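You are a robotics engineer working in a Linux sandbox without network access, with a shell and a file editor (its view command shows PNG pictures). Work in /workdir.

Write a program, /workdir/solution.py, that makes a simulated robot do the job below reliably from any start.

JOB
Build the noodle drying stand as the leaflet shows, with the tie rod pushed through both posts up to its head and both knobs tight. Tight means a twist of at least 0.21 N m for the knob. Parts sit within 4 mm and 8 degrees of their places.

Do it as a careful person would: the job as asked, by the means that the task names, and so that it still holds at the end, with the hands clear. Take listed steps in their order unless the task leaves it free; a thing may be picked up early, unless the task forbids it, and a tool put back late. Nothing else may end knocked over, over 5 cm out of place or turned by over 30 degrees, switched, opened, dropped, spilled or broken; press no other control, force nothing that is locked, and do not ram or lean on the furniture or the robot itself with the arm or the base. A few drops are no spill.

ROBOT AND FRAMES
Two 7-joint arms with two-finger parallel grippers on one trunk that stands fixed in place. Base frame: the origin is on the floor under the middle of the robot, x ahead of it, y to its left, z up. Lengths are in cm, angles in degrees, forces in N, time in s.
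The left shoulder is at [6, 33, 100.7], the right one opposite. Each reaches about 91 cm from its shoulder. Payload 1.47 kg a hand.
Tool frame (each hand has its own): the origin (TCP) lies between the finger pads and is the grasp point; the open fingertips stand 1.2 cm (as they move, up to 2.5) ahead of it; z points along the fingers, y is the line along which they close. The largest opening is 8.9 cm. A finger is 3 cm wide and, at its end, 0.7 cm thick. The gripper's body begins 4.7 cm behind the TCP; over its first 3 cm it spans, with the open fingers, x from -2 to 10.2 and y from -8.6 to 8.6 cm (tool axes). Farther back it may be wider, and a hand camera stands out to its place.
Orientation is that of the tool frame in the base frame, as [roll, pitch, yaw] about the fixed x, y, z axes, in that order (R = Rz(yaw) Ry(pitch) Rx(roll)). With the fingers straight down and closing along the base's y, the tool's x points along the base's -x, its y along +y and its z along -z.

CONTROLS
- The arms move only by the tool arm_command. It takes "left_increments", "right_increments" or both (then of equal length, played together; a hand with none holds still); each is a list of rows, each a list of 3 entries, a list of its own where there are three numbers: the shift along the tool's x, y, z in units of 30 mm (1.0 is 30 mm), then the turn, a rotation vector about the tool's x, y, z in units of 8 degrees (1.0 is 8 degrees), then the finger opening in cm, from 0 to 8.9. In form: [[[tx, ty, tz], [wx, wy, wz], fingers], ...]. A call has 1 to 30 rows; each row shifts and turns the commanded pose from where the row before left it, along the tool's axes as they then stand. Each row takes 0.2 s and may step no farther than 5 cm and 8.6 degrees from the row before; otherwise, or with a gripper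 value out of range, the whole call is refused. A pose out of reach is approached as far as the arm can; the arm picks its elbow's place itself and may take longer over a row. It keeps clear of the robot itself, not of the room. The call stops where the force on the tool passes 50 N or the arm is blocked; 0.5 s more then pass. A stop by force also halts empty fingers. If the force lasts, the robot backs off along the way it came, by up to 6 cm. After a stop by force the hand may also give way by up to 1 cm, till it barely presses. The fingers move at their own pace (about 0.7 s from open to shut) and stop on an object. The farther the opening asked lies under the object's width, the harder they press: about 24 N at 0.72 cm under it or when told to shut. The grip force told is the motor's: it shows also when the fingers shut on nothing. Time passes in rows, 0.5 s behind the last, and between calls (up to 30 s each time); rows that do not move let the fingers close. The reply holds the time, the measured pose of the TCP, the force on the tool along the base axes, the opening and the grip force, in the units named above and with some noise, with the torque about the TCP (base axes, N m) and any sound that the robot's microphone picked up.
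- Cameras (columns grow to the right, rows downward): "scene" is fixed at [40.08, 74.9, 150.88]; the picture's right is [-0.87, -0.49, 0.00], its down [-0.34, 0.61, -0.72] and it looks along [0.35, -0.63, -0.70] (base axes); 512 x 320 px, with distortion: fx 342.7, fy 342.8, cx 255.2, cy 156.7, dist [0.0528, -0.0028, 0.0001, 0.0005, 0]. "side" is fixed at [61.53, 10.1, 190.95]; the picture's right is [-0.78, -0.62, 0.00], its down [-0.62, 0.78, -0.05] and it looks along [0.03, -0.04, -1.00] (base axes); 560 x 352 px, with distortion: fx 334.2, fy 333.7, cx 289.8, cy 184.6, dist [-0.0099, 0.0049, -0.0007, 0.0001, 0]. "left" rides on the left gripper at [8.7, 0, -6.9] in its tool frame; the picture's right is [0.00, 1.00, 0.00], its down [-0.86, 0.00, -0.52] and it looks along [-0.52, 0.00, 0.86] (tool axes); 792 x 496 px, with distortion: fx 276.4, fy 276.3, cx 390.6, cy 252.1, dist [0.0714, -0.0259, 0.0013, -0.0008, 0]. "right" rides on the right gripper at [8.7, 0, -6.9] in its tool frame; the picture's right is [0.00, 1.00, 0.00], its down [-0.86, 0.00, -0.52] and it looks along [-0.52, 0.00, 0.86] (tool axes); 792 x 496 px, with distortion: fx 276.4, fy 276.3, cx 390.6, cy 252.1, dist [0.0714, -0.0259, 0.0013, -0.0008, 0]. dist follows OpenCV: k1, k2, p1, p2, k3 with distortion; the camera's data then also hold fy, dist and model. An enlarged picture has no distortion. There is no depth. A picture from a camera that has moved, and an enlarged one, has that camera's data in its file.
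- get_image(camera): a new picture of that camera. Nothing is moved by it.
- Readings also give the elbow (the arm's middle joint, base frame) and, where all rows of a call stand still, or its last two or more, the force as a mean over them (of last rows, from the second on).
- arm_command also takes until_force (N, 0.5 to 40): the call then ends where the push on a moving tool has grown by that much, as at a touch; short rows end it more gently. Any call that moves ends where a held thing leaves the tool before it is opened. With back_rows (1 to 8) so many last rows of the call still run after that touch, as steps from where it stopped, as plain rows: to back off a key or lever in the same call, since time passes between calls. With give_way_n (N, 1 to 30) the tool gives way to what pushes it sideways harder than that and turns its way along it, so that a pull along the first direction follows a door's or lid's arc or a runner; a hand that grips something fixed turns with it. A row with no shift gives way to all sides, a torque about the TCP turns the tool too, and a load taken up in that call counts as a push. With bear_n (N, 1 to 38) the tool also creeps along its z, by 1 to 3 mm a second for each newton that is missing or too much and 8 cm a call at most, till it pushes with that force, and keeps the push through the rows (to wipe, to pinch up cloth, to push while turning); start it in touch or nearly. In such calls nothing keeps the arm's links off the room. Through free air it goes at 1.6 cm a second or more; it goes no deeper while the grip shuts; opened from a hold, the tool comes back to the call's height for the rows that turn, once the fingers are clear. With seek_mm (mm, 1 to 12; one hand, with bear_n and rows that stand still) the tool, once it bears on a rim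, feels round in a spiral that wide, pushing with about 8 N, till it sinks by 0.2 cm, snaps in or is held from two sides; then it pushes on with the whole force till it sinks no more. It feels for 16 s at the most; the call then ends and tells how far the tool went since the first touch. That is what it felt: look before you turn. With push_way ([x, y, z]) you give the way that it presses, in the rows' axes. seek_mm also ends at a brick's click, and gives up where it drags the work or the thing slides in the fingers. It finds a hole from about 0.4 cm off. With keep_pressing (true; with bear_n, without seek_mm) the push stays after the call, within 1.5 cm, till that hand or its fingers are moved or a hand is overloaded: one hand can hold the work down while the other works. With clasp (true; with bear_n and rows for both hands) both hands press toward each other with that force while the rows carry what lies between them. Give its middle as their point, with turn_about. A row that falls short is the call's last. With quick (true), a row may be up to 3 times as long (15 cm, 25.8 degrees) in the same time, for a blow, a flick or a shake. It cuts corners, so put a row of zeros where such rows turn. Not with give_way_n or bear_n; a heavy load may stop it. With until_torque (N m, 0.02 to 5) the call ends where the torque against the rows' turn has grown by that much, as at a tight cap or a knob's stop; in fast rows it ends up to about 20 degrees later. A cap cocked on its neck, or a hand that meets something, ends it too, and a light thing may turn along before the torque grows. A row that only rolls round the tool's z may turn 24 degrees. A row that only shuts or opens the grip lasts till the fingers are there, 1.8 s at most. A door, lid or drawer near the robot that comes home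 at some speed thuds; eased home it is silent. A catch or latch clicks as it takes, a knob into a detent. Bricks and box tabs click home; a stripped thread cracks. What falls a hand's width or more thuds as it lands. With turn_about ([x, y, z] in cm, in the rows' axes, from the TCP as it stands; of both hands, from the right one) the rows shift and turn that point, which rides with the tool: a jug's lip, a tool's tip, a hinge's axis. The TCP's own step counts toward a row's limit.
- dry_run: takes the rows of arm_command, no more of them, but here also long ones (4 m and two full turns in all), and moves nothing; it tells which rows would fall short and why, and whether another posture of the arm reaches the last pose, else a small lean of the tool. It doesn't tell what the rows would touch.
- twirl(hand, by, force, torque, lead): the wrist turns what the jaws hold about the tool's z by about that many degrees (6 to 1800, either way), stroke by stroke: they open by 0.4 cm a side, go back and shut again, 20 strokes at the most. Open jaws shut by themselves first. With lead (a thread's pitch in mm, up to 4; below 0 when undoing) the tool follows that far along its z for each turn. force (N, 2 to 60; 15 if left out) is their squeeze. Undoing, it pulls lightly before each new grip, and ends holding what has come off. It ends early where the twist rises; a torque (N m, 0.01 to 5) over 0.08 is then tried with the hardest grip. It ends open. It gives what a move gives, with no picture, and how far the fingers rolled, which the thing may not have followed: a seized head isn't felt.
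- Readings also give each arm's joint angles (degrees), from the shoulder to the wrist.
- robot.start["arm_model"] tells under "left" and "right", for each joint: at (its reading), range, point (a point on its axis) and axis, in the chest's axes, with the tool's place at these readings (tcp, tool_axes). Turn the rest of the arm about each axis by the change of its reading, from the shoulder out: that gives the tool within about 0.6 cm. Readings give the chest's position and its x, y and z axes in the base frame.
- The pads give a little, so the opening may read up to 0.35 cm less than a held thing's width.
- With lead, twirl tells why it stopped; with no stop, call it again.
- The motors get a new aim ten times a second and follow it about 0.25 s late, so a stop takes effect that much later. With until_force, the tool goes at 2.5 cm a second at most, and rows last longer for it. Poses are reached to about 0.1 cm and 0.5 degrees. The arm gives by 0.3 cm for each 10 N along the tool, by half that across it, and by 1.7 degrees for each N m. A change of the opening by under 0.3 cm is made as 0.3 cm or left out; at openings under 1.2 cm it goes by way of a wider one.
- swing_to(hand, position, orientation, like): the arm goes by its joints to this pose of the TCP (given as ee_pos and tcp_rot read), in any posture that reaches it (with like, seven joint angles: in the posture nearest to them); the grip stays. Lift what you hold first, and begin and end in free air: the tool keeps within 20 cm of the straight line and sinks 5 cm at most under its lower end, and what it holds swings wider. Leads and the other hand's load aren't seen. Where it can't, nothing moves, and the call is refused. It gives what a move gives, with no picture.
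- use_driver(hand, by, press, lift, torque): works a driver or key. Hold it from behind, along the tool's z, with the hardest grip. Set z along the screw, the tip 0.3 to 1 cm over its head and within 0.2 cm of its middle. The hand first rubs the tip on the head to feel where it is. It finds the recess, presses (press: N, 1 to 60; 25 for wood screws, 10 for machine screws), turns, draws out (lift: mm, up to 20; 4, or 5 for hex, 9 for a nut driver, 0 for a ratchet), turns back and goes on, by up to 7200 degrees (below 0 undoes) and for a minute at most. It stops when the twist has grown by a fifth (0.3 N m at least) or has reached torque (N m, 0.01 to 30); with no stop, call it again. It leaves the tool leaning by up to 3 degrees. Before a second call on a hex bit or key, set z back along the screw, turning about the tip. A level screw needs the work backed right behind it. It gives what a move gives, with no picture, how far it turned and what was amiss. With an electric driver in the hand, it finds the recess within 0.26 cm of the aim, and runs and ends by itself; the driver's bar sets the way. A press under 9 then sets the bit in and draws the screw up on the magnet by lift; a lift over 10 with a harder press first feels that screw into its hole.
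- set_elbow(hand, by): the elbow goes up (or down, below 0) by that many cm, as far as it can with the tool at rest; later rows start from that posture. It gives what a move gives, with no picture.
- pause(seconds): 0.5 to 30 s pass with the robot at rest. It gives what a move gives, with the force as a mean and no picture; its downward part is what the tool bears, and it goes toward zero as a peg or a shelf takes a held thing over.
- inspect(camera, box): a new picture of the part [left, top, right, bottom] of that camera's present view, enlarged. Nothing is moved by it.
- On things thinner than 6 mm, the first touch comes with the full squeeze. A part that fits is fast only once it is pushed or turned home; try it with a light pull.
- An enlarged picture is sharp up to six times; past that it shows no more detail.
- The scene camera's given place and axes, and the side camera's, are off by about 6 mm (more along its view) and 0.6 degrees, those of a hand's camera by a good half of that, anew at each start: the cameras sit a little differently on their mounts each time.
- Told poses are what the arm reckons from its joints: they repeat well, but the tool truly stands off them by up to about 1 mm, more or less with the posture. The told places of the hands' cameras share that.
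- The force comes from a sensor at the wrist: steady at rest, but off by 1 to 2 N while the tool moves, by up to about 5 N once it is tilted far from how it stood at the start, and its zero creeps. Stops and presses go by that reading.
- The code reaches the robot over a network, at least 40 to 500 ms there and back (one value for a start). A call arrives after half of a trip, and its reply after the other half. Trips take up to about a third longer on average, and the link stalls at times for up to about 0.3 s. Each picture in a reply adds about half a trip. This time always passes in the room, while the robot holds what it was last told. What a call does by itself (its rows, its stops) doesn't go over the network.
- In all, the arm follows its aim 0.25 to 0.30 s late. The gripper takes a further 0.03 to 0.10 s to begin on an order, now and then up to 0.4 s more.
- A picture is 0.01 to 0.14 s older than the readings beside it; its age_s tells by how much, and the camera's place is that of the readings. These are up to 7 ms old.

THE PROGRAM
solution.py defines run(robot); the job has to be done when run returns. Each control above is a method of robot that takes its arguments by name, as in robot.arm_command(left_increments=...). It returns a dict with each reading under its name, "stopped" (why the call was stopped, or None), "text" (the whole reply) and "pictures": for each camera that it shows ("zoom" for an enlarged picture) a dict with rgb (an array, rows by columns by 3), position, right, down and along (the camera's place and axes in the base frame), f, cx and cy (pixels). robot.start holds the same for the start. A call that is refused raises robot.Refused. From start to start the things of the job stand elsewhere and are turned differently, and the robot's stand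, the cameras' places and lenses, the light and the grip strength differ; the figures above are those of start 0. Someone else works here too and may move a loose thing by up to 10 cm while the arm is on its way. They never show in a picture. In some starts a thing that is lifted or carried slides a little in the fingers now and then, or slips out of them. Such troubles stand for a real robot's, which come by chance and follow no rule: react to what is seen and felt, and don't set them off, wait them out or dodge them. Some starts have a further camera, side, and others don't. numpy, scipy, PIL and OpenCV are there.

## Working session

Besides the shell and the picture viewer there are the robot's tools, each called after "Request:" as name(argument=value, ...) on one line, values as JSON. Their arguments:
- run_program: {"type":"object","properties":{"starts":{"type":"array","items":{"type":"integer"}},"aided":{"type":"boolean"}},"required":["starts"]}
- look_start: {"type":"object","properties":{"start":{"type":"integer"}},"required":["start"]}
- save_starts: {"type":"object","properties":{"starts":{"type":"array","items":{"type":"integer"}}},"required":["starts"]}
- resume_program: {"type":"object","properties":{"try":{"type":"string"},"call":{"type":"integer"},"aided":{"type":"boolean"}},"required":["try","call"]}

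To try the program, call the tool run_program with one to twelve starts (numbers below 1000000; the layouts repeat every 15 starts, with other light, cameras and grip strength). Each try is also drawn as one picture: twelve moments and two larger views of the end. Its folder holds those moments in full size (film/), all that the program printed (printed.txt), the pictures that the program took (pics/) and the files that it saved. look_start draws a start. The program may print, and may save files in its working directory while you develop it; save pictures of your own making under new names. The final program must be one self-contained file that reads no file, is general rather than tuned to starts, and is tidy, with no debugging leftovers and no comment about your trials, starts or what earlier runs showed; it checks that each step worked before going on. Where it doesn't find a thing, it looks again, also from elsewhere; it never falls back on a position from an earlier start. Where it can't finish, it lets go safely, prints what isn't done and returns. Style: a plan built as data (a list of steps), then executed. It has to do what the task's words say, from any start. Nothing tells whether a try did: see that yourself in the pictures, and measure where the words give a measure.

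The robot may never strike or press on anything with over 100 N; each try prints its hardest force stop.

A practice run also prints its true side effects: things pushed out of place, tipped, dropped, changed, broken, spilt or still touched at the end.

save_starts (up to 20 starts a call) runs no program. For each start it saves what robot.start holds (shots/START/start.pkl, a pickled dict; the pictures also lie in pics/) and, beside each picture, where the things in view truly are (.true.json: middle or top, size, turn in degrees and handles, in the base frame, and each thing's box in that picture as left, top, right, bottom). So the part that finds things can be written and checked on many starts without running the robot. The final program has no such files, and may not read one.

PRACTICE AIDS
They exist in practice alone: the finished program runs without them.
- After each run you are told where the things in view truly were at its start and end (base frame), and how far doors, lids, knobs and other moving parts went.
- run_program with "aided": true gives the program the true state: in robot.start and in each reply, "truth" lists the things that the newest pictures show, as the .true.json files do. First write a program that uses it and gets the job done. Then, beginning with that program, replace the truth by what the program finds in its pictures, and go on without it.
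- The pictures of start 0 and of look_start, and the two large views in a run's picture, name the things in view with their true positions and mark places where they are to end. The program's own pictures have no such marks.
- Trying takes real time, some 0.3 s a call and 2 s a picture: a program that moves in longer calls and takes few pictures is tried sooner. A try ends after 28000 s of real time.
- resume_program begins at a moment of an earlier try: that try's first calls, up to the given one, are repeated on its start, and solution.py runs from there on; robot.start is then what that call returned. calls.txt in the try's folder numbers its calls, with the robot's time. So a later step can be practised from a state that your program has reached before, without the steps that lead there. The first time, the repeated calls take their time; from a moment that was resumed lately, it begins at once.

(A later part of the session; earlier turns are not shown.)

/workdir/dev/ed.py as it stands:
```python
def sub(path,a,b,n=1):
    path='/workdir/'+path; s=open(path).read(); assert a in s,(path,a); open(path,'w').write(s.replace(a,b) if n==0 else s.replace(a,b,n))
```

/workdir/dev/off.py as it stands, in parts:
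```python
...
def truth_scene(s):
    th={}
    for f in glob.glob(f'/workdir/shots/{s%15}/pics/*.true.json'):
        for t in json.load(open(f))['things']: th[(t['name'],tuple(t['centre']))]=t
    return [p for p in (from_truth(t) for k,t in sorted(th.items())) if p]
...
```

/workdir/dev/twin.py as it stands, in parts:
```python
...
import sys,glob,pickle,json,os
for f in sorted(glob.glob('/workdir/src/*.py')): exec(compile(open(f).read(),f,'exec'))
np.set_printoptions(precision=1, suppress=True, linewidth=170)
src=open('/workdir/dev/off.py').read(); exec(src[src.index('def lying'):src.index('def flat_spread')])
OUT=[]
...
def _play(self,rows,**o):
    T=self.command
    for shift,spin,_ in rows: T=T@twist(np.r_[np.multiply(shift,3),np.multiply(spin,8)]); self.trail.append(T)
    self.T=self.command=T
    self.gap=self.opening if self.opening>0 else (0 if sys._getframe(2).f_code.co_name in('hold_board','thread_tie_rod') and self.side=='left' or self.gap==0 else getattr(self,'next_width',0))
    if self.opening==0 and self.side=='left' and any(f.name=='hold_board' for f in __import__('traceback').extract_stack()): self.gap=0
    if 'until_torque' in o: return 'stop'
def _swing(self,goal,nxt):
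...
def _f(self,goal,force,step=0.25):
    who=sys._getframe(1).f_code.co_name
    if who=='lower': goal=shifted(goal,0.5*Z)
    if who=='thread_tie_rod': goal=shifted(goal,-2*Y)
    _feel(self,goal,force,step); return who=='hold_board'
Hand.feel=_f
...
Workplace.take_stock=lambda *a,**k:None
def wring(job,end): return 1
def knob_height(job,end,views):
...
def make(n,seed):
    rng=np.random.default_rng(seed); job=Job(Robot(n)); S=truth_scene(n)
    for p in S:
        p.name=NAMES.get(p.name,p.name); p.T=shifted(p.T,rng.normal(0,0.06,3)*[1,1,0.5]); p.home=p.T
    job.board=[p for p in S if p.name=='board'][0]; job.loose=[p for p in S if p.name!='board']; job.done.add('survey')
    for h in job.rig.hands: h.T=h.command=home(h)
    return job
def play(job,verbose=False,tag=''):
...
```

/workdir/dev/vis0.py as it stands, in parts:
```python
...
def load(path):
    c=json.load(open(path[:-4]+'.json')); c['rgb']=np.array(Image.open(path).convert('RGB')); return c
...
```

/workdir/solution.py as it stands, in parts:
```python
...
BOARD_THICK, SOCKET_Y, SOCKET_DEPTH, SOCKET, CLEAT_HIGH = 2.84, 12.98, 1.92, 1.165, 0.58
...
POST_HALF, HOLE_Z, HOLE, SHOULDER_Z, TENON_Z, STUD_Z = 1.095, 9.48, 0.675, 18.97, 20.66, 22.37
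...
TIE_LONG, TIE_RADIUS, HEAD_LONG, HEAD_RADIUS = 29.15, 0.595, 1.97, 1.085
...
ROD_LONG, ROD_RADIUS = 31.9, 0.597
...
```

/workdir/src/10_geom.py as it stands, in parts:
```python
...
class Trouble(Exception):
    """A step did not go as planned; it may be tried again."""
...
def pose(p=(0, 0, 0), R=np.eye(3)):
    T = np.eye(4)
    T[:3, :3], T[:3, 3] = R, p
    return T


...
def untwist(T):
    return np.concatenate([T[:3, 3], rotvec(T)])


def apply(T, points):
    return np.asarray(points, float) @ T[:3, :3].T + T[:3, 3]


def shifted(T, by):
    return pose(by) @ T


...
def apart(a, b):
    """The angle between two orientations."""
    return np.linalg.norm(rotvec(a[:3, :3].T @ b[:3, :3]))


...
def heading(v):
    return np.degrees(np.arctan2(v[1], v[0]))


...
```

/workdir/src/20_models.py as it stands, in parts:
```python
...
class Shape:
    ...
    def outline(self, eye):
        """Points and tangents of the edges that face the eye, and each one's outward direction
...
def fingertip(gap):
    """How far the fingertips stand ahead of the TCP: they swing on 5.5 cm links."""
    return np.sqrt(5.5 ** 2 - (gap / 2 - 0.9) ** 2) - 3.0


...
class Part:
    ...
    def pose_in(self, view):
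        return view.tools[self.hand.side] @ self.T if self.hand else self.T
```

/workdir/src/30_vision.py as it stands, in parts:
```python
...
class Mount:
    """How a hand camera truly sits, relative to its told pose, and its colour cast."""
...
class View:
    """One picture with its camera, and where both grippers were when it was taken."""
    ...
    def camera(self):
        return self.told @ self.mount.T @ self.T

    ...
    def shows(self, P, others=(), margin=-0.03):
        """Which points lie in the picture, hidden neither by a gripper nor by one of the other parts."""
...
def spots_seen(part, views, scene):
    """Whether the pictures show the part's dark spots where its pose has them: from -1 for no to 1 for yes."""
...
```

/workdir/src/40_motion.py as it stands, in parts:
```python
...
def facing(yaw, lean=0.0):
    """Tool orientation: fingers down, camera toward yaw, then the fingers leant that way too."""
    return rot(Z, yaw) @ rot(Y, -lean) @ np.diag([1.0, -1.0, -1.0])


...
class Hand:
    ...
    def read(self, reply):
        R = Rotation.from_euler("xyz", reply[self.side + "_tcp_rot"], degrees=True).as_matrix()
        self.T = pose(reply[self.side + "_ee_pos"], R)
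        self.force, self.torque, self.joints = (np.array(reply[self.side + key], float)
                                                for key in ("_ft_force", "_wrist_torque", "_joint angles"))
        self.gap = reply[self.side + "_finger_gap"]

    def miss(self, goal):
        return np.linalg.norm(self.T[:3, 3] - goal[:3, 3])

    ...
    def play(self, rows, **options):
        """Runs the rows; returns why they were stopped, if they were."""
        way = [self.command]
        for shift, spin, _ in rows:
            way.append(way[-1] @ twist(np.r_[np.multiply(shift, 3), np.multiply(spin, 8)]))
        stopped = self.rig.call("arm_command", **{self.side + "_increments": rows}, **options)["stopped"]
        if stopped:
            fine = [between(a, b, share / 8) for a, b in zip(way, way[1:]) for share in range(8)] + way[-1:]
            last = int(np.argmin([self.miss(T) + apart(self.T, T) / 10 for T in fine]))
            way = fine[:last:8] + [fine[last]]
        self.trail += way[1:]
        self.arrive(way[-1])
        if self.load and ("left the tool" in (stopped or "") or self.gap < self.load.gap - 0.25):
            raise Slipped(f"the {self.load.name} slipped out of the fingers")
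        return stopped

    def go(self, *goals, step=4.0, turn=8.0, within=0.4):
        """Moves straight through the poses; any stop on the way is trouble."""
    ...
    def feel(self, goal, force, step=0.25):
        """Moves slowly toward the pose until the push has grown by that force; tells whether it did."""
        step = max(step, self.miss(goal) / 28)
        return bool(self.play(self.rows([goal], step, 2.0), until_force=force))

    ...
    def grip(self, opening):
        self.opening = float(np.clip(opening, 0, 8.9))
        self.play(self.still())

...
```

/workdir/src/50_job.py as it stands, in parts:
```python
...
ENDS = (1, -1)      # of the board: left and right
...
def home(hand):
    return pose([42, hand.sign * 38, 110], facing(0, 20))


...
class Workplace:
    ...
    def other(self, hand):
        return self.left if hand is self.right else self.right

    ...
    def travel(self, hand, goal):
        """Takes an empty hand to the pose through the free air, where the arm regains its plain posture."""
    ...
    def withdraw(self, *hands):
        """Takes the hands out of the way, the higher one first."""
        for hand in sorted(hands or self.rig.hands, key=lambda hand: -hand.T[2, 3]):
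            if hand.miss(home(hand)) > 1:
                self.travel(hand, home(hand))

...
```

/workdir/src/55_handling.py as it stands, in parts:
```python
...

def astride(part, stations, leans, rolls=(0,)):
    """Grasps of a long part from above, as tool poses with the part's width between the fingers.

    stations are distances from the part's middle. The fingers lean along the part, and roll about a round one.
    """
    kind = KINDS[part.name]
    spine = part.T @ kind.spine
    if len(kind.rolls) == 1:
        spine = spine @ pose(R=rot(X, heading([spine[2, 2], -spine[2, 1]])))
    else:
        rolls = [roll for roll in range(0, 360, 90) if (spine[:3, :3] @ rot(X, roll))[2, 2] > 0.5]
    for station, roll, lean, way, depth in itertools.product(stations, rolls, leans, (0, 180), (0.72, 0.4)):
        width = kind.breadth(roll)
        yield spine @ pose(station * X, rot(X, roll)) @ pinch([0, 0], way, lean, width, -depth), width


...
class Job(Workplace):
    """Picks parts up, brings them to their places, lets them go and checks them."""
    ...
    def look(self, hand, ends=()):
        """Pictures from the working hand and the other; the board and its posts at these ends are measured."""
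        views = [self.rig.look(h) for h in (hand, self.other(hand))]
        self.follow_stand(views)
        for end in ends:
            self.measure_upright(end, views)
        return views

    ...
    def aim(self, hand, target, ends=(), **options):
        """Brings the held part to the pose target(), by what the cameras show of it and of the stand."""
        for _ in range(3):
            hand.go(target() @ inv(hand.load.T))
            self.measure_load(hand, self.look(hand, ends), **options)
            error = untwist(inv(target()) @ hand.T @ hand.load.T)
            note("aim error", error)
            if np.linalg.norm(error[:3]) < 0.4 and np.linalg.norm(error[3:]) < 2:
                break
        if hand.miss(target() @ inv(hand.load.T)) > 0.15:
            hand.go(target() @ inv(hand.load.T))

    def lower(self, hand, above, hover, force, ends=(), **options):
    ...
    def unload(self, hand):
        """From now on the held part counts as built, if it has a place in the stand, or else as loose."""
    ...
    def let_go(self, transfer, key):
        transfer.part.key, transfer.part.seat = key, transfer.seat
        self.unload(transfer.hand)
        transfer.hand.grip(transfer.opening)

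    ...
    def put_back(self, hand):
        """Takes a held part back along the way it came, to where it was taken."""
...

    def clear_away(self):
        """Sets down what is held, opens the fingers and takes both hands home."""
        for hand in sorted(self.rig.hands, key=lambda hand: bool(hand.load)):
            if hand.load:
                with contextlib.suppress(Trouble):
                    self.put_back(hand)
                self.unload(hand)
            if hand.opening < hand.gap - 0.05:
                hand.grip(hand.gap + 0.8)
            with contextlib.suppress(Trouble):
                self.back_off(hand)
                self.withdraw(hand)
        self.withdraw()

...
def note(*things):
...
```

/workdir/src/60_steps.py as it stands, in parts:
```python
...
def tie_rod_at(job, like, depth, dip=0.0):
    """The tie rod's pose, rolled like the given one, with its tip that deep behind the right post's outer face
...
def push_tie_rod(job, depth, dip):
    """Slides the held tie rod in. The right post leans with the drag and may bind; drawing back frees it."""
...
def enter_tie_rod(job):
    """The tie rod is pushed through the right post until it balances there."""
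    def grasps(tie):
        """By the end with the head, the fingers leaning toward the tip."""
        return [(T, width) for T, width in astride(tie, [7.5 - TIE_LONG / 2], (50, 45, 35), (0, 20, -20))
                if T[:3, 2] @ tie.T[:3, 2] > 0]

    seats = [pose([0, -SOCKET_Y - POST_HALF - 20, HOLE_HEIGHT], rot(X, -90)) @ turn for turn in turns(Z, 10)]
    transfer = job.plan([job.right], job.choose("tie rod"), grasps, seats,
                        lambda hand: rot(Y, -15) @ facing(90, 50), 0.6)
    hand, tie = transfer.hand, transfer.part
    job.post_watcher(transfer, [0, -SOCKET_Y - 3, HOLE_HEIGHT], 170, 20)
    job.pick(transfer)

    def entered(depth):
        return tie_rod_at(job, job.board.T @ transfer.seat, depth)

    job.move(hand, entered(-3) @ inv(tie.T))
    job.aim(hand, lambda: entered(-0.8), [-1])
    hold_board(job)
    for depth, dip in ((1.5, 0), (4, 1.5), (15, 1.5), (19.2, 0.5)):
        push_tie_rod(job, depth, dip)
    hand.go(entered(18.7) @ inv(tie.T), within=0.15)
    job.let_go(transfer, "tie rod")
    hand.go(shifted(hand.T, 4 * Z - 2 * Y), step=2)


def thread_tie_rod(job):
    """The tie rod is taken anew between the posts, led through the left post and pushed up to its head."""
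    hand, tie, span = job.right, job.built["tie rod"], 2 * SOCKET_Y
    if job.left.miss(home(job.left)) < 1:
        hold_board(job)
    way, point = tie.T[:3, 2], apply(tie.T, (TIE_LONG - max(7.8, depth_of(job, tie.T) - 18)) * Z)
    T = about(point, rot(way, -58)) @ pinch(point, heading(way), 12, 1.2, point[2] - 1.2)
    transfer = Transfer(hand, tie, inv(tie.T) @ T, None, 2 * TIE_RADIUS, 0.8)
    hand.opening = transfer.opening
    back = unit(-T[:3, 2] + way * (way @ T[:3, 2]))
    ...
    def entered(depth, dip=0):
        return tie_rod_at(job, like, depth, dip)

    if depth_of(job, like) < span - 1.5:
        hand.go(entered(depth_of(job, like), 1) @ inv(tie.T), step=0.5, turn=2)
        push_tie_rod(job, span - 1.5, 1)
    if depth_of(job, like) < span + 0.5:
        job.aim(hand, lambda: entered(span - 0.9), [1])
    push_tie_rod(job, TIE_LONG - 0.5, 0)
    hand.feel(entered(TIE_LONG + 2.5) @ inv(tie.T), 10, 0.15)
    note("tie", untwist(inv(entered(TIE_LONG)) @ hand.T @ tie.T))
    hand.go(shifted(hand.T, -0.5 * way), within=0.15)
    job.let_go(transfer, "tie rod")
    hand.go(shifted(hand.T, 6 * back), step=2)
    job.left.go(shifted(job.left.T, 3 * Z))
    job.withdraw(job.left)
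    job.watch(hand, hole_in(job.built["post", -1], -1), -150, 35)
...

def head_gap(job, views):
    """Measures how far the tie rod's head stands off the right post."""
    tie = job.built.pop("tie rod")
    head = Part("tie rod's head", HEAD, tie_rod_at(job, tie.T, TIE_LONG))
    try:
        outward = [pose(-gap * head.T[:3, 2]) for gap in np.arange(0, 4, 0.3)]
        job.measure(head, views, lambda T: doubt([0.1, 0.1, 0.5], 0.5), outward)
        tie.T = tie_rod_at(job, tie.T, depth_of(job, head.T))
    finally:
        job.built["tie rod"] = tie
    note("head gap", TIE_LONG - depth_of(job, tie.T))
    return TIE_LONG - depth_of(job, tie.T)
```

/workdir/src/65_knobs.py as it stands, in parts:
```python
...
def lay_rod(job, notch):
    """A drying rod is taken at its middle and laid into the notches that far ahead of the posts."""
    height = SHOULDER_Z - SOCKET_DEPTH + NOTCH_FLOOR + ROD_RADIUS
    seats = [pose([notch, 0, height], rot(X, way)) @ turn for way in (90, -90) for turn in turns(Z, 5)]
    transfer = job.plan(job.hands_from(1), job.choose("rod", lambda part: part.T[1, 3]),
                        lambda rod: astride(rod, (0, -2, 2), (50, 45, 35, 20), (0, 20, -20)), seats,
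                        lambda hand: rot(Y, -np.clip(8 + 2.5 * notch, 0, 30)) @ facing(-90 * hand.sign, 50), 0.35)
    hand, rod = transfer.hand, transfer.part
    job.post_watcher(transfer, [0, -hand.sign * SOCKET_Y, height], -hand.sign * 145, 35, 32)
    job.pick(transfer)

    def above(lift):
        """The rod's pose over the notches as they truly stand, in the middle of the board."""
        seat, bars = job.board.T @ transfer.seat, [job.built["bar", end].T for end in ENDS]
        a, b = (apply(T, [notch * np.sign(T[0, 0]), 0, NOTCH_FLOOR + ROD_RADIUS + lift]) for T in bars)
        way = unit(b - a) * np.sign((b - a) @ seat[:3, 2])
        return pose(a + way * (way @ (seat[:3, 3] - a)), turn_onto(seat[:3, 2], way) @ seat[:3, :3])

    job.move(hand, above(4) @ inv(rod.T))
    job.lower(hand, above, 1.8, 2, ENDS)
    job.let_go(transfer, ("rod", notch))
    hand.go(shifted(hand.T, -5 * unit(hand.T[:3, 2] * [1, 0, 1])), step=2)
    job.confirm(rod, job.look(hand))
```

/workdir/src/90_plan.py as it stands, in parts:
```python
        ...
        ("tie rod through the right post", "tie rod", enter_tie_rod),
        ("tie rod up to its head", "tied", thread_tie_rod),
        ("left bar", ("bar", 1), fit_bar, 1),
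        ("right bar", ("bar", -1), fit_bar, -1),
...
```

View /tmp/a.png

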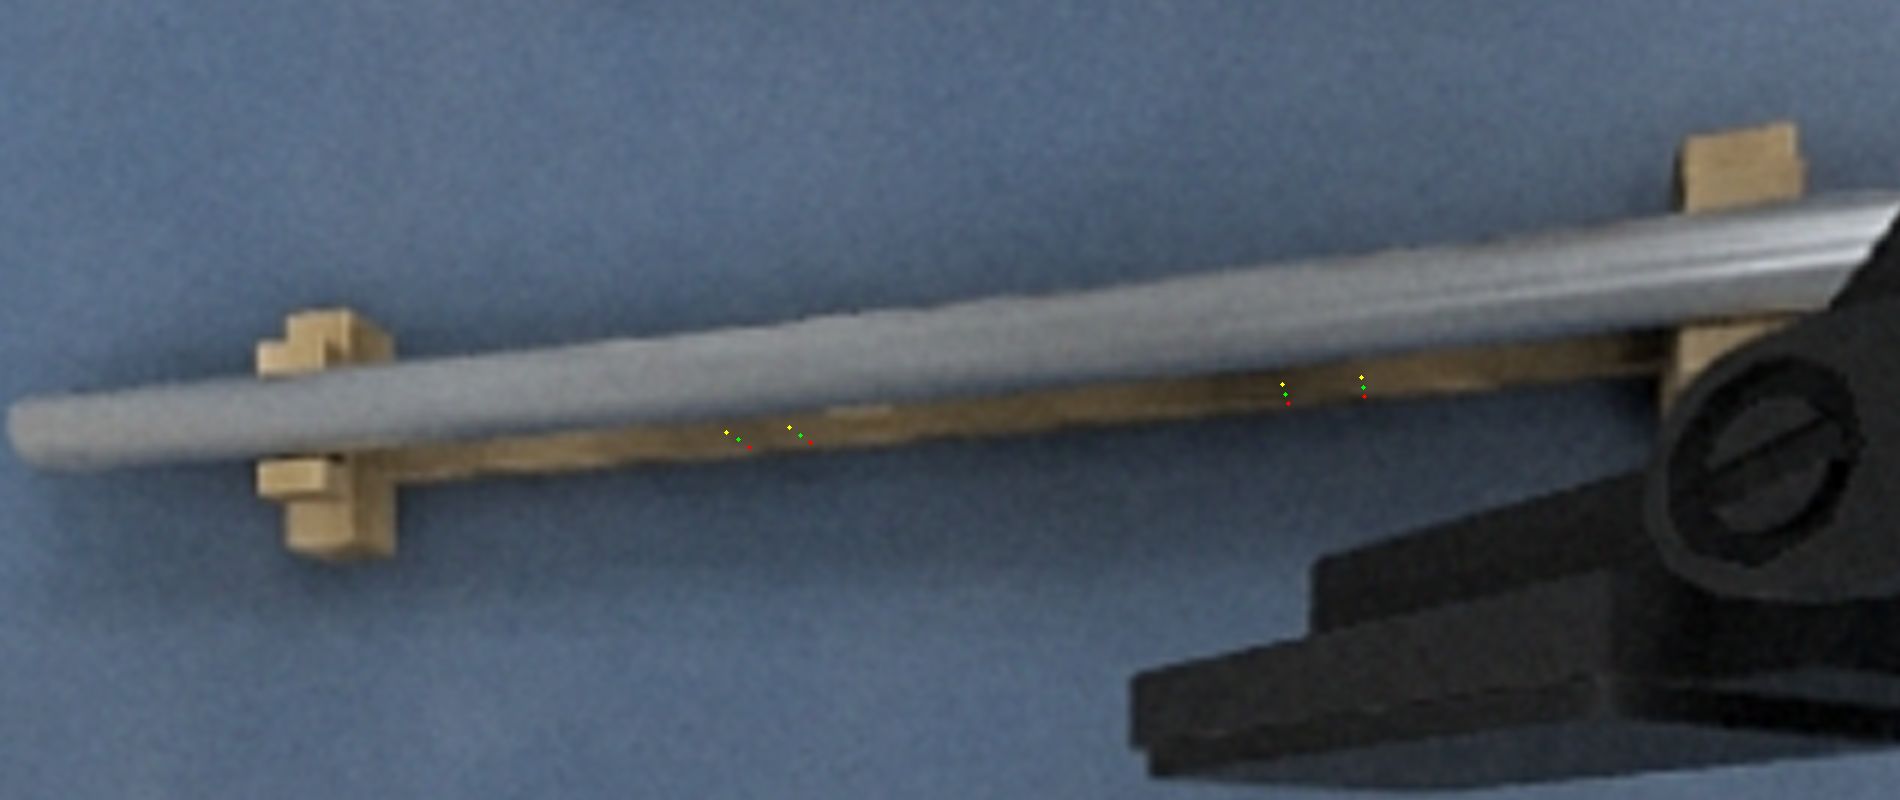

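```bash
cd /workdir && cp -r src /tmp/src_bak4 && cat > /tmp/e.py <<'E'
import sys; sys.path.insert(0,'/workdir/dev')
from ed import sub
H='src/55_handling.py'; S='src/60_steps.py'
sub(H,'def astride(part, stations, leans, rolls=(0,)):','def astride(part, stations, leans, rolls=(0,), depths=(0.72, 0.4)):')
sub(H,'''    stations are distances from the part's middle. The fingers lean along the part, and roll about a round one.
''','''    stations are distances from the part's middle. The fingers lean along the part, roll about a round one,
    and reach that deep past its axis.
''')
sub(H,'(0, 180), (0.72, 0.4)):','(0, 180), depths):')
sub(H,'''            error = untwist(inv(target()) @ hand.T @ hand.load.T)
            note("aim error", error)
            if np.linalg.norm(error[:3]) < 0.4 and np.linalg.norm(error[3:]) < 2:
                break
        if hand.miss(target() @ inv(hand.load.T)) > 0.15:
            hand.go(target() @ inv(hand.load.T))
''','''            goal = target() @ inv(hand.load.T)
            note("aim error", untwist(inv(target()) @ hand.T @ hand.load.T))
            if hand.miss(goal) < 0.4 and apart(hand.T, goal) < 2:
                break
        hand.go(goal)
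''')
sub(H,'''        """Sets down what is held, opens the fingers and takes both hands home."""
        for hand in sorted(self.rig.hands, key=lambda hand: bool(hand.load)):
            if hand.load:
                with contextlib.suppress(Trouble):
                    self.put_back(hand)
                self.unload(hand)
''','''        """Sets down what is held, opens the fingers and takes the hands home; one that steadies the work last."""
        for hand in sorted((self.right, self.left), key=lambda hand: 1 if hand.load else 0 if hand.opening else 2):
            if hand.load and hand.trail and not hand.load.key:
                with contextlib.suppress(Trouble):
                    self.put_back(hand)
            if hand.load:
                self.unload(hand)
''')
sub('src/40_motion.py','''self.gap < self.load.gap - 0.25):
''','''self.gap < self.load.gap - 0.25):
            self.trail = []
''')
sub(S,'''astride(tie, [7.5 - TIE_LONG / 2], (50, 45, 35), (0, 20, -20))
''','''astride(tie, [9 - TIE_LONG / 2], (50, 45, 35), (0, 20, -20), (1.15, 0.45))
''')
sub(S,'(15, 1.5), (19.2, 0.5)','(14, 1.5), (17.5, 0.5)')
sub(S,'entered(18.7)','entered(17.1)')
sub(S,'led through the left post and pushed up to its head."""','and led through the left post."""')
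sub(S,'between the posts, and led','between the posts and led')
a=open('/workdir/'+S).read()
i=a.index('    push_tie_rod(job, TIE_LONG - 0.5, 0)'); j=a.index('def head_gap')
a=a[:i]+'''    push_tie_rod(job, TIE_LONG - 0.7, 0)
    hand.go(entered(TIE_LONG - 1.0) @ inv(tie.T), within=0.15)
    job.let_go(transfer, "tie rod")
    hand.go(shifted(hand.T, 6 * back), step=2)
    job.left.go(shifted(job.left.T, 3 * Z))


def seat_tie_rod(job):
    """The last bit is a tight fit: the left hand backs the right post while the right one presses the head home."""
    left, right, post, tie = job.left, job.right, job.built["post", -1], job.built["tie rod"]
    yaw, opening = heading(job.board.T[:3, 0]), 2 * POST_HALF + 1.4

    def backing(distance):
        return pose(apply(post.T, (HOLE_Z + 3.3) * Z), facing(yaw, 75)) @ pose(-(1.3 + distance) * Z)

    def pressing(gap):
        """The upper edge of the shut fingertips on the head, when that stands off the post by the gap."""
        middle = apply(tie_rod_at(job, tie.T, TIE_LONG - gap), -HEAD_LONG * Z)
        return pose(middle + 0.2 * Z, facing(yaw + 90, 65)) @ pose([-1.5, 0, -fingertip(0)])

    left.opening, right.opening = opening, 0.0
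    job.travel(right, pressing(6))
    job.travel(left, backing(9))
    gap = head_gap(job, job.look(left, [-1]))
    left.go(backing(3))
    left.feel(backing(0), 5, 0.5)
    left.grip(0)
    if abs(left.gap - 2 * POST_HALF) > 0.4:
        raise Trouble("the fingers did not close on the post")
    right.go(pressing(gap + 0.8))
    if not right.feel(pressing(-1.2), 6):
        raise Trouble("the fingers missed the tie rod's head")
    right.feel(pressing(-3.5), 36, 0.1)
    right.go(pressing(6), step=1)
    left.grip(opening)
    left.go(backing(9), step=2)
    if head_gap(job, job.look(left, [-1])) > 0.25:
        raise Trouble("the tie rod is not in up to its head")
    job.withdraw()


'''+a[j:]
open('/workdir/'+S,'w').write(a)
sub('src/90_plan.py','''        ("tie rod up to its head", "tied", thread_tie_rod),
''','''        ("tie rod through the left post", "threaded", thread_tie_rod),
        ("tie rod up to its head", "tied", seat_tie_rod),
''')
sub('src/65_knobs.py','[0, -hand.sign * SOCKET_Y, height], -hand.sign * 145, 35, 32)','[0, -hand.sign * 9, height], 180, 52, 28)')
T='dev/twin.py'
sub(T,"    if who=='thread_tie_rod': goal=shifted(goal,-2*Y)\n","    if who=='seat_tie_rod' and self.side=='right': goal=shifted(self.T,0.3*Y)\n")
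sub(T,"return who=='hold_board'","return who in('hold_board','seat_tie_rod')")
sub(T,"    if 'until_torque' in o","    if self.opening==0 and any(f.name=='seat_tie_rod' for f in __import__('traceback').extract_stack()): self.gap=2.19 if self.side=='left' else 0\n    if 'until_torque' in o")
sub(T,"def wring(job,end)","def head_gap(job,views): return 0.0\ndef wring(job,end)")
sub(T,"def wring(job,end)","def spots_seen(*a): return 1\ndef wring(job,end)")
E
python3 /tmp/e.py && python3 dev/twin.py "[0]" v
```

```text
0 done 48s
== flour pan
   pick left pan at [84.5 13.5 77.4] z[ 0.6  0.  -0.8] y[ 0. -1. -0.] play 0.60
   drop left at [68.5 11.8 80.3] z[ 0.6  0.  -0.8] x[0.8 0.  0.6] 
== left post
   pick right post at [ 68.8 -19.4  76.9] z[ 0. -0. -1.] y[ 0.1 -1.   0. ] play 0.55
   drop right at [68.5 15.4 87.4] z[ 1.   0.1 -0. ] x[-0.  0.  1.] 
== right post
   pick right post at [ 71.5 -24.4  76.9] z[ 0.  0. -1.] y[-0. -1.  0.] play 0.55
   drop right at [ 69.8 -10.6  87.4] z[1.  0.1 0. ] x[0. 0. 1.] 
== tie rod through the right post
   pick right tie rod at [ 66.5 -43.1  77.4] z[ 0.8 -0.1 -0.6] y[-0.2 -1.  -0. ] play 0.60
   drop right at [ 71.6 -15.6  86. ] z[ 0.1  0.8 -0.6] x[-0.2  0.6  0.8] 
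== tie rod through the left post
   pick right tie rod at [69.8 -1.7 85.2] z[ 0.8  0.3 -0.5] y[0.5 0.  0.8] play 0.80
   drop right at [69.2  9.3 85.2] z[ 0.8  0.3 -0.5] x[-0.2  1.   0.1] 
== tie rod up to its head
== left bar
   pick right bar at [ 78.9 -29.6  77.1] z[ 0.7  0.  -0.7] y[ 0.1 -1.  -0. ] play 0.55
   drop right at [69.5 15.4 97. ] z[ 0.7  0.  -0.7] x[0.7 0.  0.7] 
== right bar
   pick right bar at [ 73.9 -34.6  77.1] z[ 0.7  0.  -0.7] y[ 0. -1. -0.] play 0.55
   drop right at [ 70.9 -10.5  97. ] z[ 0.7  0.  -0.7] x[0.7 0.  0.7] 
== left knob on its stud
   pick left knob at [57.6 15.5 76.9] z[ 0.8 -0.3 -0.5] y[-0.3 -0.9  0. ] play 0.55
== left knob tight
== right knob on its stud
   pick right knob at [56.1 -1.7 77.2] z[ 0.3  0.2 -0.9] y[ 0.5 -0.8 -0. ] play 0.55
== right knob tight
== posts upright
== drying rod at -3.6 cm
   pick left rod at [69.5 23.8 77.8] z[ 0.8 -0.1 -0.6] y[-0.1 -1.   0. ] play 0.35
   drop left at [67.3  3.2 97.5] z[ 0.  -0.8 -0.6] x[ 0.  -0.6  0.8] 
== drying rod at +9.6 cm
   pick left rod at [70.1 28.1 77.8] z[ 0.8 -0.1 -0.6] y[-0.1 -1.   0. ] play 0.35
   drop left at [79.4  3.9 97.2] z[ 0.4 -0.7 -0.6] x[-0.3 -0.7  0.7] 
== drying rod at -6.6 cm
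   pick left rod at [70.5 32.1 77.8] z[ 0.8 -0.1 -0.6] y[-0.1 -1.   0. ] play 0.35
   drop left at [64.3  3.1 97.5] z[ 0.  -0.8 -0.6] x[ 0.  -0.6  0.8] 
== drying rod at +6.6 cm
   pick left rod at [71.  36.4 77.8] z[ 0.8 -0.1 -0.6] y[-0.1 -1.   0. ] play 0.35
   drop left at [76.6  3.7 97.3] z[ 0.3 -0.8 -0.6] x[-0.3 -0.7  0.7] 
== drying rod at -9.6 cm
   pick left rod at [71.6 40.5 77.8] z[ 0.8 -0.1 -0.6] y[-0.1 -1.   0. ] play 0.35
   drop left at [61.3  2.9 97.5] z[ 0.  -0.8 -0.6] x[ 0.  -0.6  0.8] 
== drying rod at +3.6 cm
   pick left rod at [72.3 44.7 77.8] z[ 0.8 -0.1 -0.6] y[-0.1 -1.   0. ] play 0.35
   drop left at [74.1  3.6 97.5] z[ 0.2 -0.8 -0.6] x[-0.1 -0.6  0.8] 
== hands clear
```

```bash
cd /workdir && sed -i 's/(14, 1.5), (17.5, 0.5)/(14, 1.5), (17.1, 0.5)/; s/entered(17.1) @/entered(16.7) @/' src/60_steps.py && cat > /tmp/t2.py <<'E'
import sys; sys.argv=['x']; __name__='m'
exec(open('/workdir/dev/twin.py').read())
TOLD=pose([8.648,0,-6.95],np.c_[[0,1,0],[-0.856,0,-0.517],[-0.517,0,0.856]])
def fake(job,h):
    C=h.T@TOLD; m=Mount(); m.margin=0.15
    return View(dict(rgb=np.zeros((496,792,3)),position=C[:3,3],right=C[:3,0],down=C[:3,1],along=C[:3,2],f=276.4,cx=390,cy=250),m,{k.side:k.T for k in job.rig.hands},{k.side:k.gap for k in job.rig.hands})
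def vis(job,v,p):
    T=p.pose_in(v); P,_,_=p.shape.outline(apply(inv(T),v.camera[:3,3])); return int(v.shows(apply(T,P),job.scene).sum()),len(P)
_ml=Job.measure_load
def ml(job,hand,views,**k):
    if hand.load.name=='rod':
        V=[fake(job,h) for h in (hand,job.other(hand))]
        T=hand.T@hand.load.T; ends=apply(T,[[0,0,s*(ROD_LONG/2+d)] for s in (1,-1) for d in (-1,1)])+0.5*Z
        print('eye',V[1].camera[:3,3]-job.board.T[:3,3],'bars',[[vis(job,v,job.built['bar',e]) for v in V] for e in ENDS],'ends',[v.shows(ends,[p for p in job.scene if p is not hand.load]).astype(int) for v in V],'board',vis(job,V[1],job.board))
Job.measure_load=ml
play(make(0,0))
E
python3 /tmp/t2.py & (python3 dev/twin.py "[8,13]"); wait
```

```text
8 done 45s

 done 50s

13 done 46s
```

```bash
cd /workdir && sed -i "s/'board',vis(job,V\[1\],job.board))/'board',vis(job,V[1],job.board),file=sys.stderr)/" /tmp/t2.py; python3 /tmp/t2.py & (python3 dev/twin.py "[1,4]"); wait; grep -n "trouble\|=====" runs/033_start8/log.txt | tail -12 | cut -c1-200; grep "loose" runs/033_start8/log.txt | tail -3
```

```text
1 done 49s
== right post    drop right at [ 69.6 -13.9  87.4] z[ 1.  0. -0.] x[0. 0. 1.] UNEASY
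 done 49s

4 done 45s
== right post    pick right post at [ 67.4 -17.6  76.9] z[ 0.  0. -1.] y[ 0. -1.  0.] play 0.20
839:===== drying rod at +6.6 cm from call 665 t 1312
866:===== drying rod at -9.6 cm from call 684 t 1345
893:===== drying rod at +3.6 cm from call 703 t 1379
894:!!!!! trouble at call 703 no grasp of the rod is clear | plan:1040 < lay_rod:1575 < carry_out:1636
908:===== drying rod at +3.6 cm from call 717 t 1406
909:!!!!! trouble at call 717 no grasp of the rod is clear | plan:1040 < lay_rod:1575 < carry_out:1636
919:===== drying rod at +3.6 cm from call 727 t 1424
920:!!!!! trouble at call 727 no grasp of the rod is clear | plan:1040 < lay_rod:1575 < carry_out:1636
930:===== drying rod at +3.6 cm from call 737 t 1442
931:!!!!! trouble at call 737 no grasp of the rod is clear | plan:1040 < lay_rod:1575 < carry_out:1636
941:===== drying rod at +3.6 cm from call 747 t 1460
942:!!!!! trouble at call 747 no grasp of the rod is clear | plan:1040 < lay_rod:1575 < carry_out:1636
* loose [('rod', [62.2, 2.0, 76.3])]
* loose [('rod', [62.2, 2.0, 76.3])]
* loose [('rod', [62.2, 2.0, 76.4])]eye [-16.8  -9.   40.7] bars [[(0, 678), (156, 709)], [(600, 674), (463, 598)]] ends [array([1, 1, 0, 0]), array([1, 1, 0, 0])] board (270, 570)
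eye [-16.8  -9.   40.7] bars [[(0, 695), (404, 709)], [(305, 691), (450, 598)]] ends [array([1, 1, 0, 0]), array([1, 1, 0, 0])] board (226, 570)
eye [-16.8  -9.   40.7] bars [[(0, 656), (41, 709)], [(518, 652), (396, 598)]] ends [array([1, 1, 0, 0]), array([1, 1, 0, 0])] board (206, 570)
eye [-16.8  -9.   40.7] bars [[(0, 691), (289, 709)], [(414, 691), (394, 598)]] ends [array([1, 1, 0, 0]), array([1, 1, 0, 0])] board (213, 570)
eye [-16.8  -9.   40.7] bars [[(0, 669), (131, 709)], [(452, 665), (354, 598)]] ends [array([1, 1, 0, 0]), array([1, 1, 0, 0])] board (146, 570)
eye [-16.8  -9.   40.7] bars [[(0, 691), (254, 709)], [(474, 691), (341, 598)]] ends [array([1, 1, 0, 0]), array([1, 1, 0, 0])] board (190, 570)
```

```bash
cd /workdir && grep -n "trouble\|=====\|loose\|lies" runs/033_start8/log.txt | tail -42 | cut -c1-220; ls runs/033_start8 | grep -v "dbg\|state"; ls runs/033_start8/film
```

```text
365:  #288 552s arm_c r [67.89  7.98 85.17] f [ 0.8 -1.4  0.1] tq [0.14 0.05 0.02] gap 1.17 q [  37   43   -4   88 -117   16   48] 22 {'until_force': 10} ["stopped in row 10 (right hand): the force on the tool changed by
384:===== left bar from call 302 t 582
418:* bar lies [ 0.02 -0.04 -0.02  0.22 -0.05 -0.04]
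423:===== right bar from call 331 t 639
448:  #351 673s arm_c r [ 68.74 -11.15  97.05] f [ 0.7 -0.2  0.2] tq [0.04 0.11 0.03] gap 2.39 q [ 77  32 -59 113  37   9  -2] 18 {'until_force': 5} ["stopped in row 18 (right hand): the force on the tool changed by as m
457:* bar lies [ 0.03 -0.02 -0.06  0.31  0.05 -0.07]
462:===== left knob on its stud from call 360 t 687
485:  #379 718s arm_c l [68.32 14.5  99.74] f [0.2 0.  0.2] tq [0.06 0.02 0.  ] gap 2.99 q [ 28  28  -8  78 -14  65  66] 9 {'until_force': 3} ["stopped in row 9 (left hand): the force on the tool changed by as much as wa
497:===== left knob tight from call 389 t 742
587:===== right knob on its stud from call 471 t 926
615:  #492 962s arm_c r [ 69.24 -11.54  99.84] f [ 1.  -0.6  0.8] tq [0.07 0.16 0.05] gap 2.91 q [ 19  32  -8  71  22  69 -69] 9 {'until_force': 3} ["stopped in row 9 (right hand): the force on the tool changed by as muc
627:===== right knob tight from call 502 t 986
710:===== posts upright from call 577 t 1172
739:===== drying rod at -3.6 cm from call 599 t 1201
761:  #616 1235s arm_c l [65.64  3.03 97.54] f [-1.   2.2  3.6] tq [ 0.12 -0.02  0.09] gap 1.2 q [   6   31   10   87   52   60 -101] 10 {'until_force': 2} ["stopped in row 10 (left hand): the force on the tool changed b
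767:* rod lies [-0.08 -0.17  0.03  0.19  0.08 -0.03]
768:===== drying rod at +9.6 cm from call 620 t 1238
789:  #636 1269s arm_c l [77.96  3.29 97.13] f [-0.6  1.7  4.3] tq [0.23 0.14 0.01] gap 1.2 q [-27  82  87  71 -51  40 -74] 10 {'until_force': 2} ["stopped in row 10 (left hand): the force on the tool changed by as much 
795:* rod lies [-0.07 -0.01  0.02  0.39  0.07  0.15]
796:===== drying rod at -6.6 cm from call 640 t 1271
832:  #661 1309s arm_c l [62.49  3.04 97.51] f [-1.   1.9  3.3] tq [ 0.12 -0.01  0.08] gap 1.2 q [-44  66  85 102 -29  41 -58] 10 {'until_force': 2} ["stopped in row 9 (left hand): the force on the tool changed by as muc
838:* rod lies [ 0.01 -0.03 -0.01  0.29  0.02 -0.15]
839:===== drying rod at +6.6 cm from call 665 t 1312
859:  #680 1342s arm_c l [75.1   3.14 97.37] f [-0.6  1.5  4.2] tq [0.17 0.11 0.04] gap 1.2 q [-22  54  58  81   6  31 -97] 10 {'until_force': 2} ["stopped in row 10 (left hand): the force on the tool changed by as much 
865:* rod lies [ 0.06 -0.18 -0.02  0.31  0.13  0.14]
866:===== drying rod at -9.6 cm from call 684 t 1345
886:  #699 1377s arm_c l [59.7   2.96 97.46] f [-0.9  1.8  3.7] tq [ 0.17 -0.02  0.12] gap 1.2 q [-32  30  57 105  33  44 -94] 10 {'until_force': 2} ["stopped in row 10 (left hand): the force on the tool changed by as mu
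892:* rod lies [ 0.02  0.01  0.01  0.24 -0.02  0.07]
893:===== drying rod at +3.6 cm from call 703 t 1379
894:!!!!! trouble at call 703 no grasp of the rod is clear | plan:1040 < lay_rod:1575 < carry_out:1636
907:* loose [('rod', [62.2, 2.0, 76.4])]
908:===== drying rod at +3.6 cm from call 717 t 1406
909:!!!!! trouble at call 717 no grasp of the rod is clear | plan:1040 < lay_rod:1575 < carry_out:1636
918:* loose [('rod', [62.2, 2.0, 76.3])]
919:===== drying rod at +3.6 cm from call 727 t 1424
920:!!!!! trouble at call 727 no grasp of the rod is clear | plan:1040 < lay_rod:1575 < carry_out:1636
929:* loose [('rod', [62.2, 2.0, 76.3])]
930:===== drying rod at +3.6 cm from call 737 t 1442
931:!!!!! trouble at call 737 no grasp of the rod is clear | plan:1040 < lay_rod:1575 < carry_out:1636
940:* loose [('rod', [62.2, 2.0, 76.4])]
941:===== drying rod at +3.6 cm from call 747 t 1460
942:!!!!! trouble at call 747 no grasp of the rod is clear | plan:1040 < lay_rod:1575 < carry_out:1636
calls.txt
film
film.png
log.txt
pics
printed.txt
solution.py
00_0s.png
01_55s.png
02_94s.png
03_155s.png
04_244s.png
05_338s.png
06_520s.png
07_682s.png
08_843s.png
09_1041s.png
10_1217s.png
11_1460s.png
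```

```bash
cd /workdir && grep "loose" runs/033_start8/log.txt | cut -c1-600 | head -4; grep -n "trouble" runs/033_start8/log.txt | head -4 | cut -c1-200; python3 - <<'E'
import sys; sys.path.insert(0,'/workdir/dev')
from off import *
print([(p.name,p.T[:3,3].round(1).tolist()) for p in truth_scene(8) if 'rod' in p.name])
ims=[np.array(Image.open(f'runs/033_start8/pics/{f}').convert('RGB')) for f in sorted(os.listdir('runs/033_start8/pics')) if f.endswith('png') and f[:3] in ('005','007','706','708','709','710','711','712')]
print(len(ims))
Image.fromarray(np.vstack([np.hstack(ims[i:i+2]) for i in (0,2)])).save('/tmp/a.png')
E
```

```text
* loose [('pan', [86.2, 3.9, 74.0]), ('post', [53.7, -19.0, 75.2]), ('post', [56.4, -25.7, 75.2]), ('tie rod', [68.5, -49.4, 75.9]), ('bar', [71.4, -31.7, 74.1]), ('bar', [75.7, -37.0, 74.1]), ('knob', [56.3, -4.7, 74.1]), ('knob', [57.1, 1.8, 74.1]), ('rod', [62.1, 0.5, 75.9]), ('rod', [72.3, 21.6, 75.8]), ('rod', [71.2, 29.9, 75.8]), ('rod', [69.6, 42.5, 75.8]), ('rod', [70.1, 38.4, 75.8]), ('rod', [71.7, 25.8, 75.8])]
* loose [('bar', [71.4, -31.7, 74.1]), ('bar', [75.7, -37.0, 74.1]), ('knob', [56.3, -4.7, 74.1]), ('knob', [57.1, 1.8, 74.1]), ('rod', [62.2, 1.6, 76.0]), ('rod', [72.3, 21.6, 75.8]), ('rod', [71.2, 29.9, 75.9]), ('rod', [69.6, 42.4, 75.8]), ('rod', [70.1, 38.3, 75.8]), ('rod', [71.7, 25.8, 75.8]), ('tie rod', [66.2, -49.6, 76.7])]
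* loose [('bar', [71.4, -31.7, 74.1]), ('bar', [75.7, -37.1, 74.1]), ('knob', [56.3, -4.8, 74.0]), ('knob', [57.1, 1.8, 74.0]), ('rod', [62.2, 1.9, 76.1]), ('rod', [72.3, 21.6, 75.8]), ('rod', [71.2, 29.9, 75.8]), ('rod', [69.6, 42.4, 75.8]), ('rod', [70.1, 38.4, 75.8]), ('rod', [71.8, 25.8, 75.8]), ('tie rod', [65.9, -50.0, 76.5])]
* loose [('bar', [71.4, -31.6, 74.0]), ('knob', [56.3, -4.7, 74.0]), ('knob', [57.1, 1.8, 74.0]), ('rod', [62.2, 2.0, 76.2]), ('rod', [72.3, 21.6, 75.8]), ('rod', [71.2, 29.9, 75.9]), ('rod', [69.6, 42.4, 75.8]), ('rod', [70.1, 38.4, 75.8]), ('rod', [71.8, 25.9, 75.8]), ('tie rod', [68.7, -49.6, 76.0]), ('bar', [78.3, -40.1, 74.0])]
131:!!!!! trouble at call 121 the board is no longer where it was | follow_stand:931 < look:1086 < aim:1122 < enter_tie_rod:1352 < carry_out:1636
175:!!!!! trouble at call 150 the fingers did not close on the tie rod | close_on:1072 < pick:1061 < enter_tie_rod:1346 < carry_out:1636
218:!!!!! trouble at call 180 the tie rod is not seen where it should be | measure:948 < measure_load:1114 < aim:1122 < enter_tie_rod:1352 < carry_out:1636
329:!!!!! trouble at call 262 the tie rod is not in up to its head | thread_tie_rod:1397 < carry_out:1636
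[('drying rod', [69.6, 42.4, 75.8]), ('drying rod', [70.1, 38.3, 75.8]), ('drying rod', [70.7, 34.1, 75.8]), ('drying rod', [71.2, 29.9, 75.8]), ('drying rod', [71.7, 25.8, 75.8]), ('drying rod', [72.3, 21.6, 75.8]), ('tie rod', [68.5, -49.5, 75.8])]
2Traceback (most recent call last):
  File "<stdin>", line 6, in <module>
    return _nx.concatenate(arrs, 1, dtype=dtype, casting=casting)
           ~~~~~~~~~~~~~~~^^^^^^^^^^^^^^^^^^^^^^^^^^^^^^^^^^^^^^^
ValueError: need at least one array to concatenate
```

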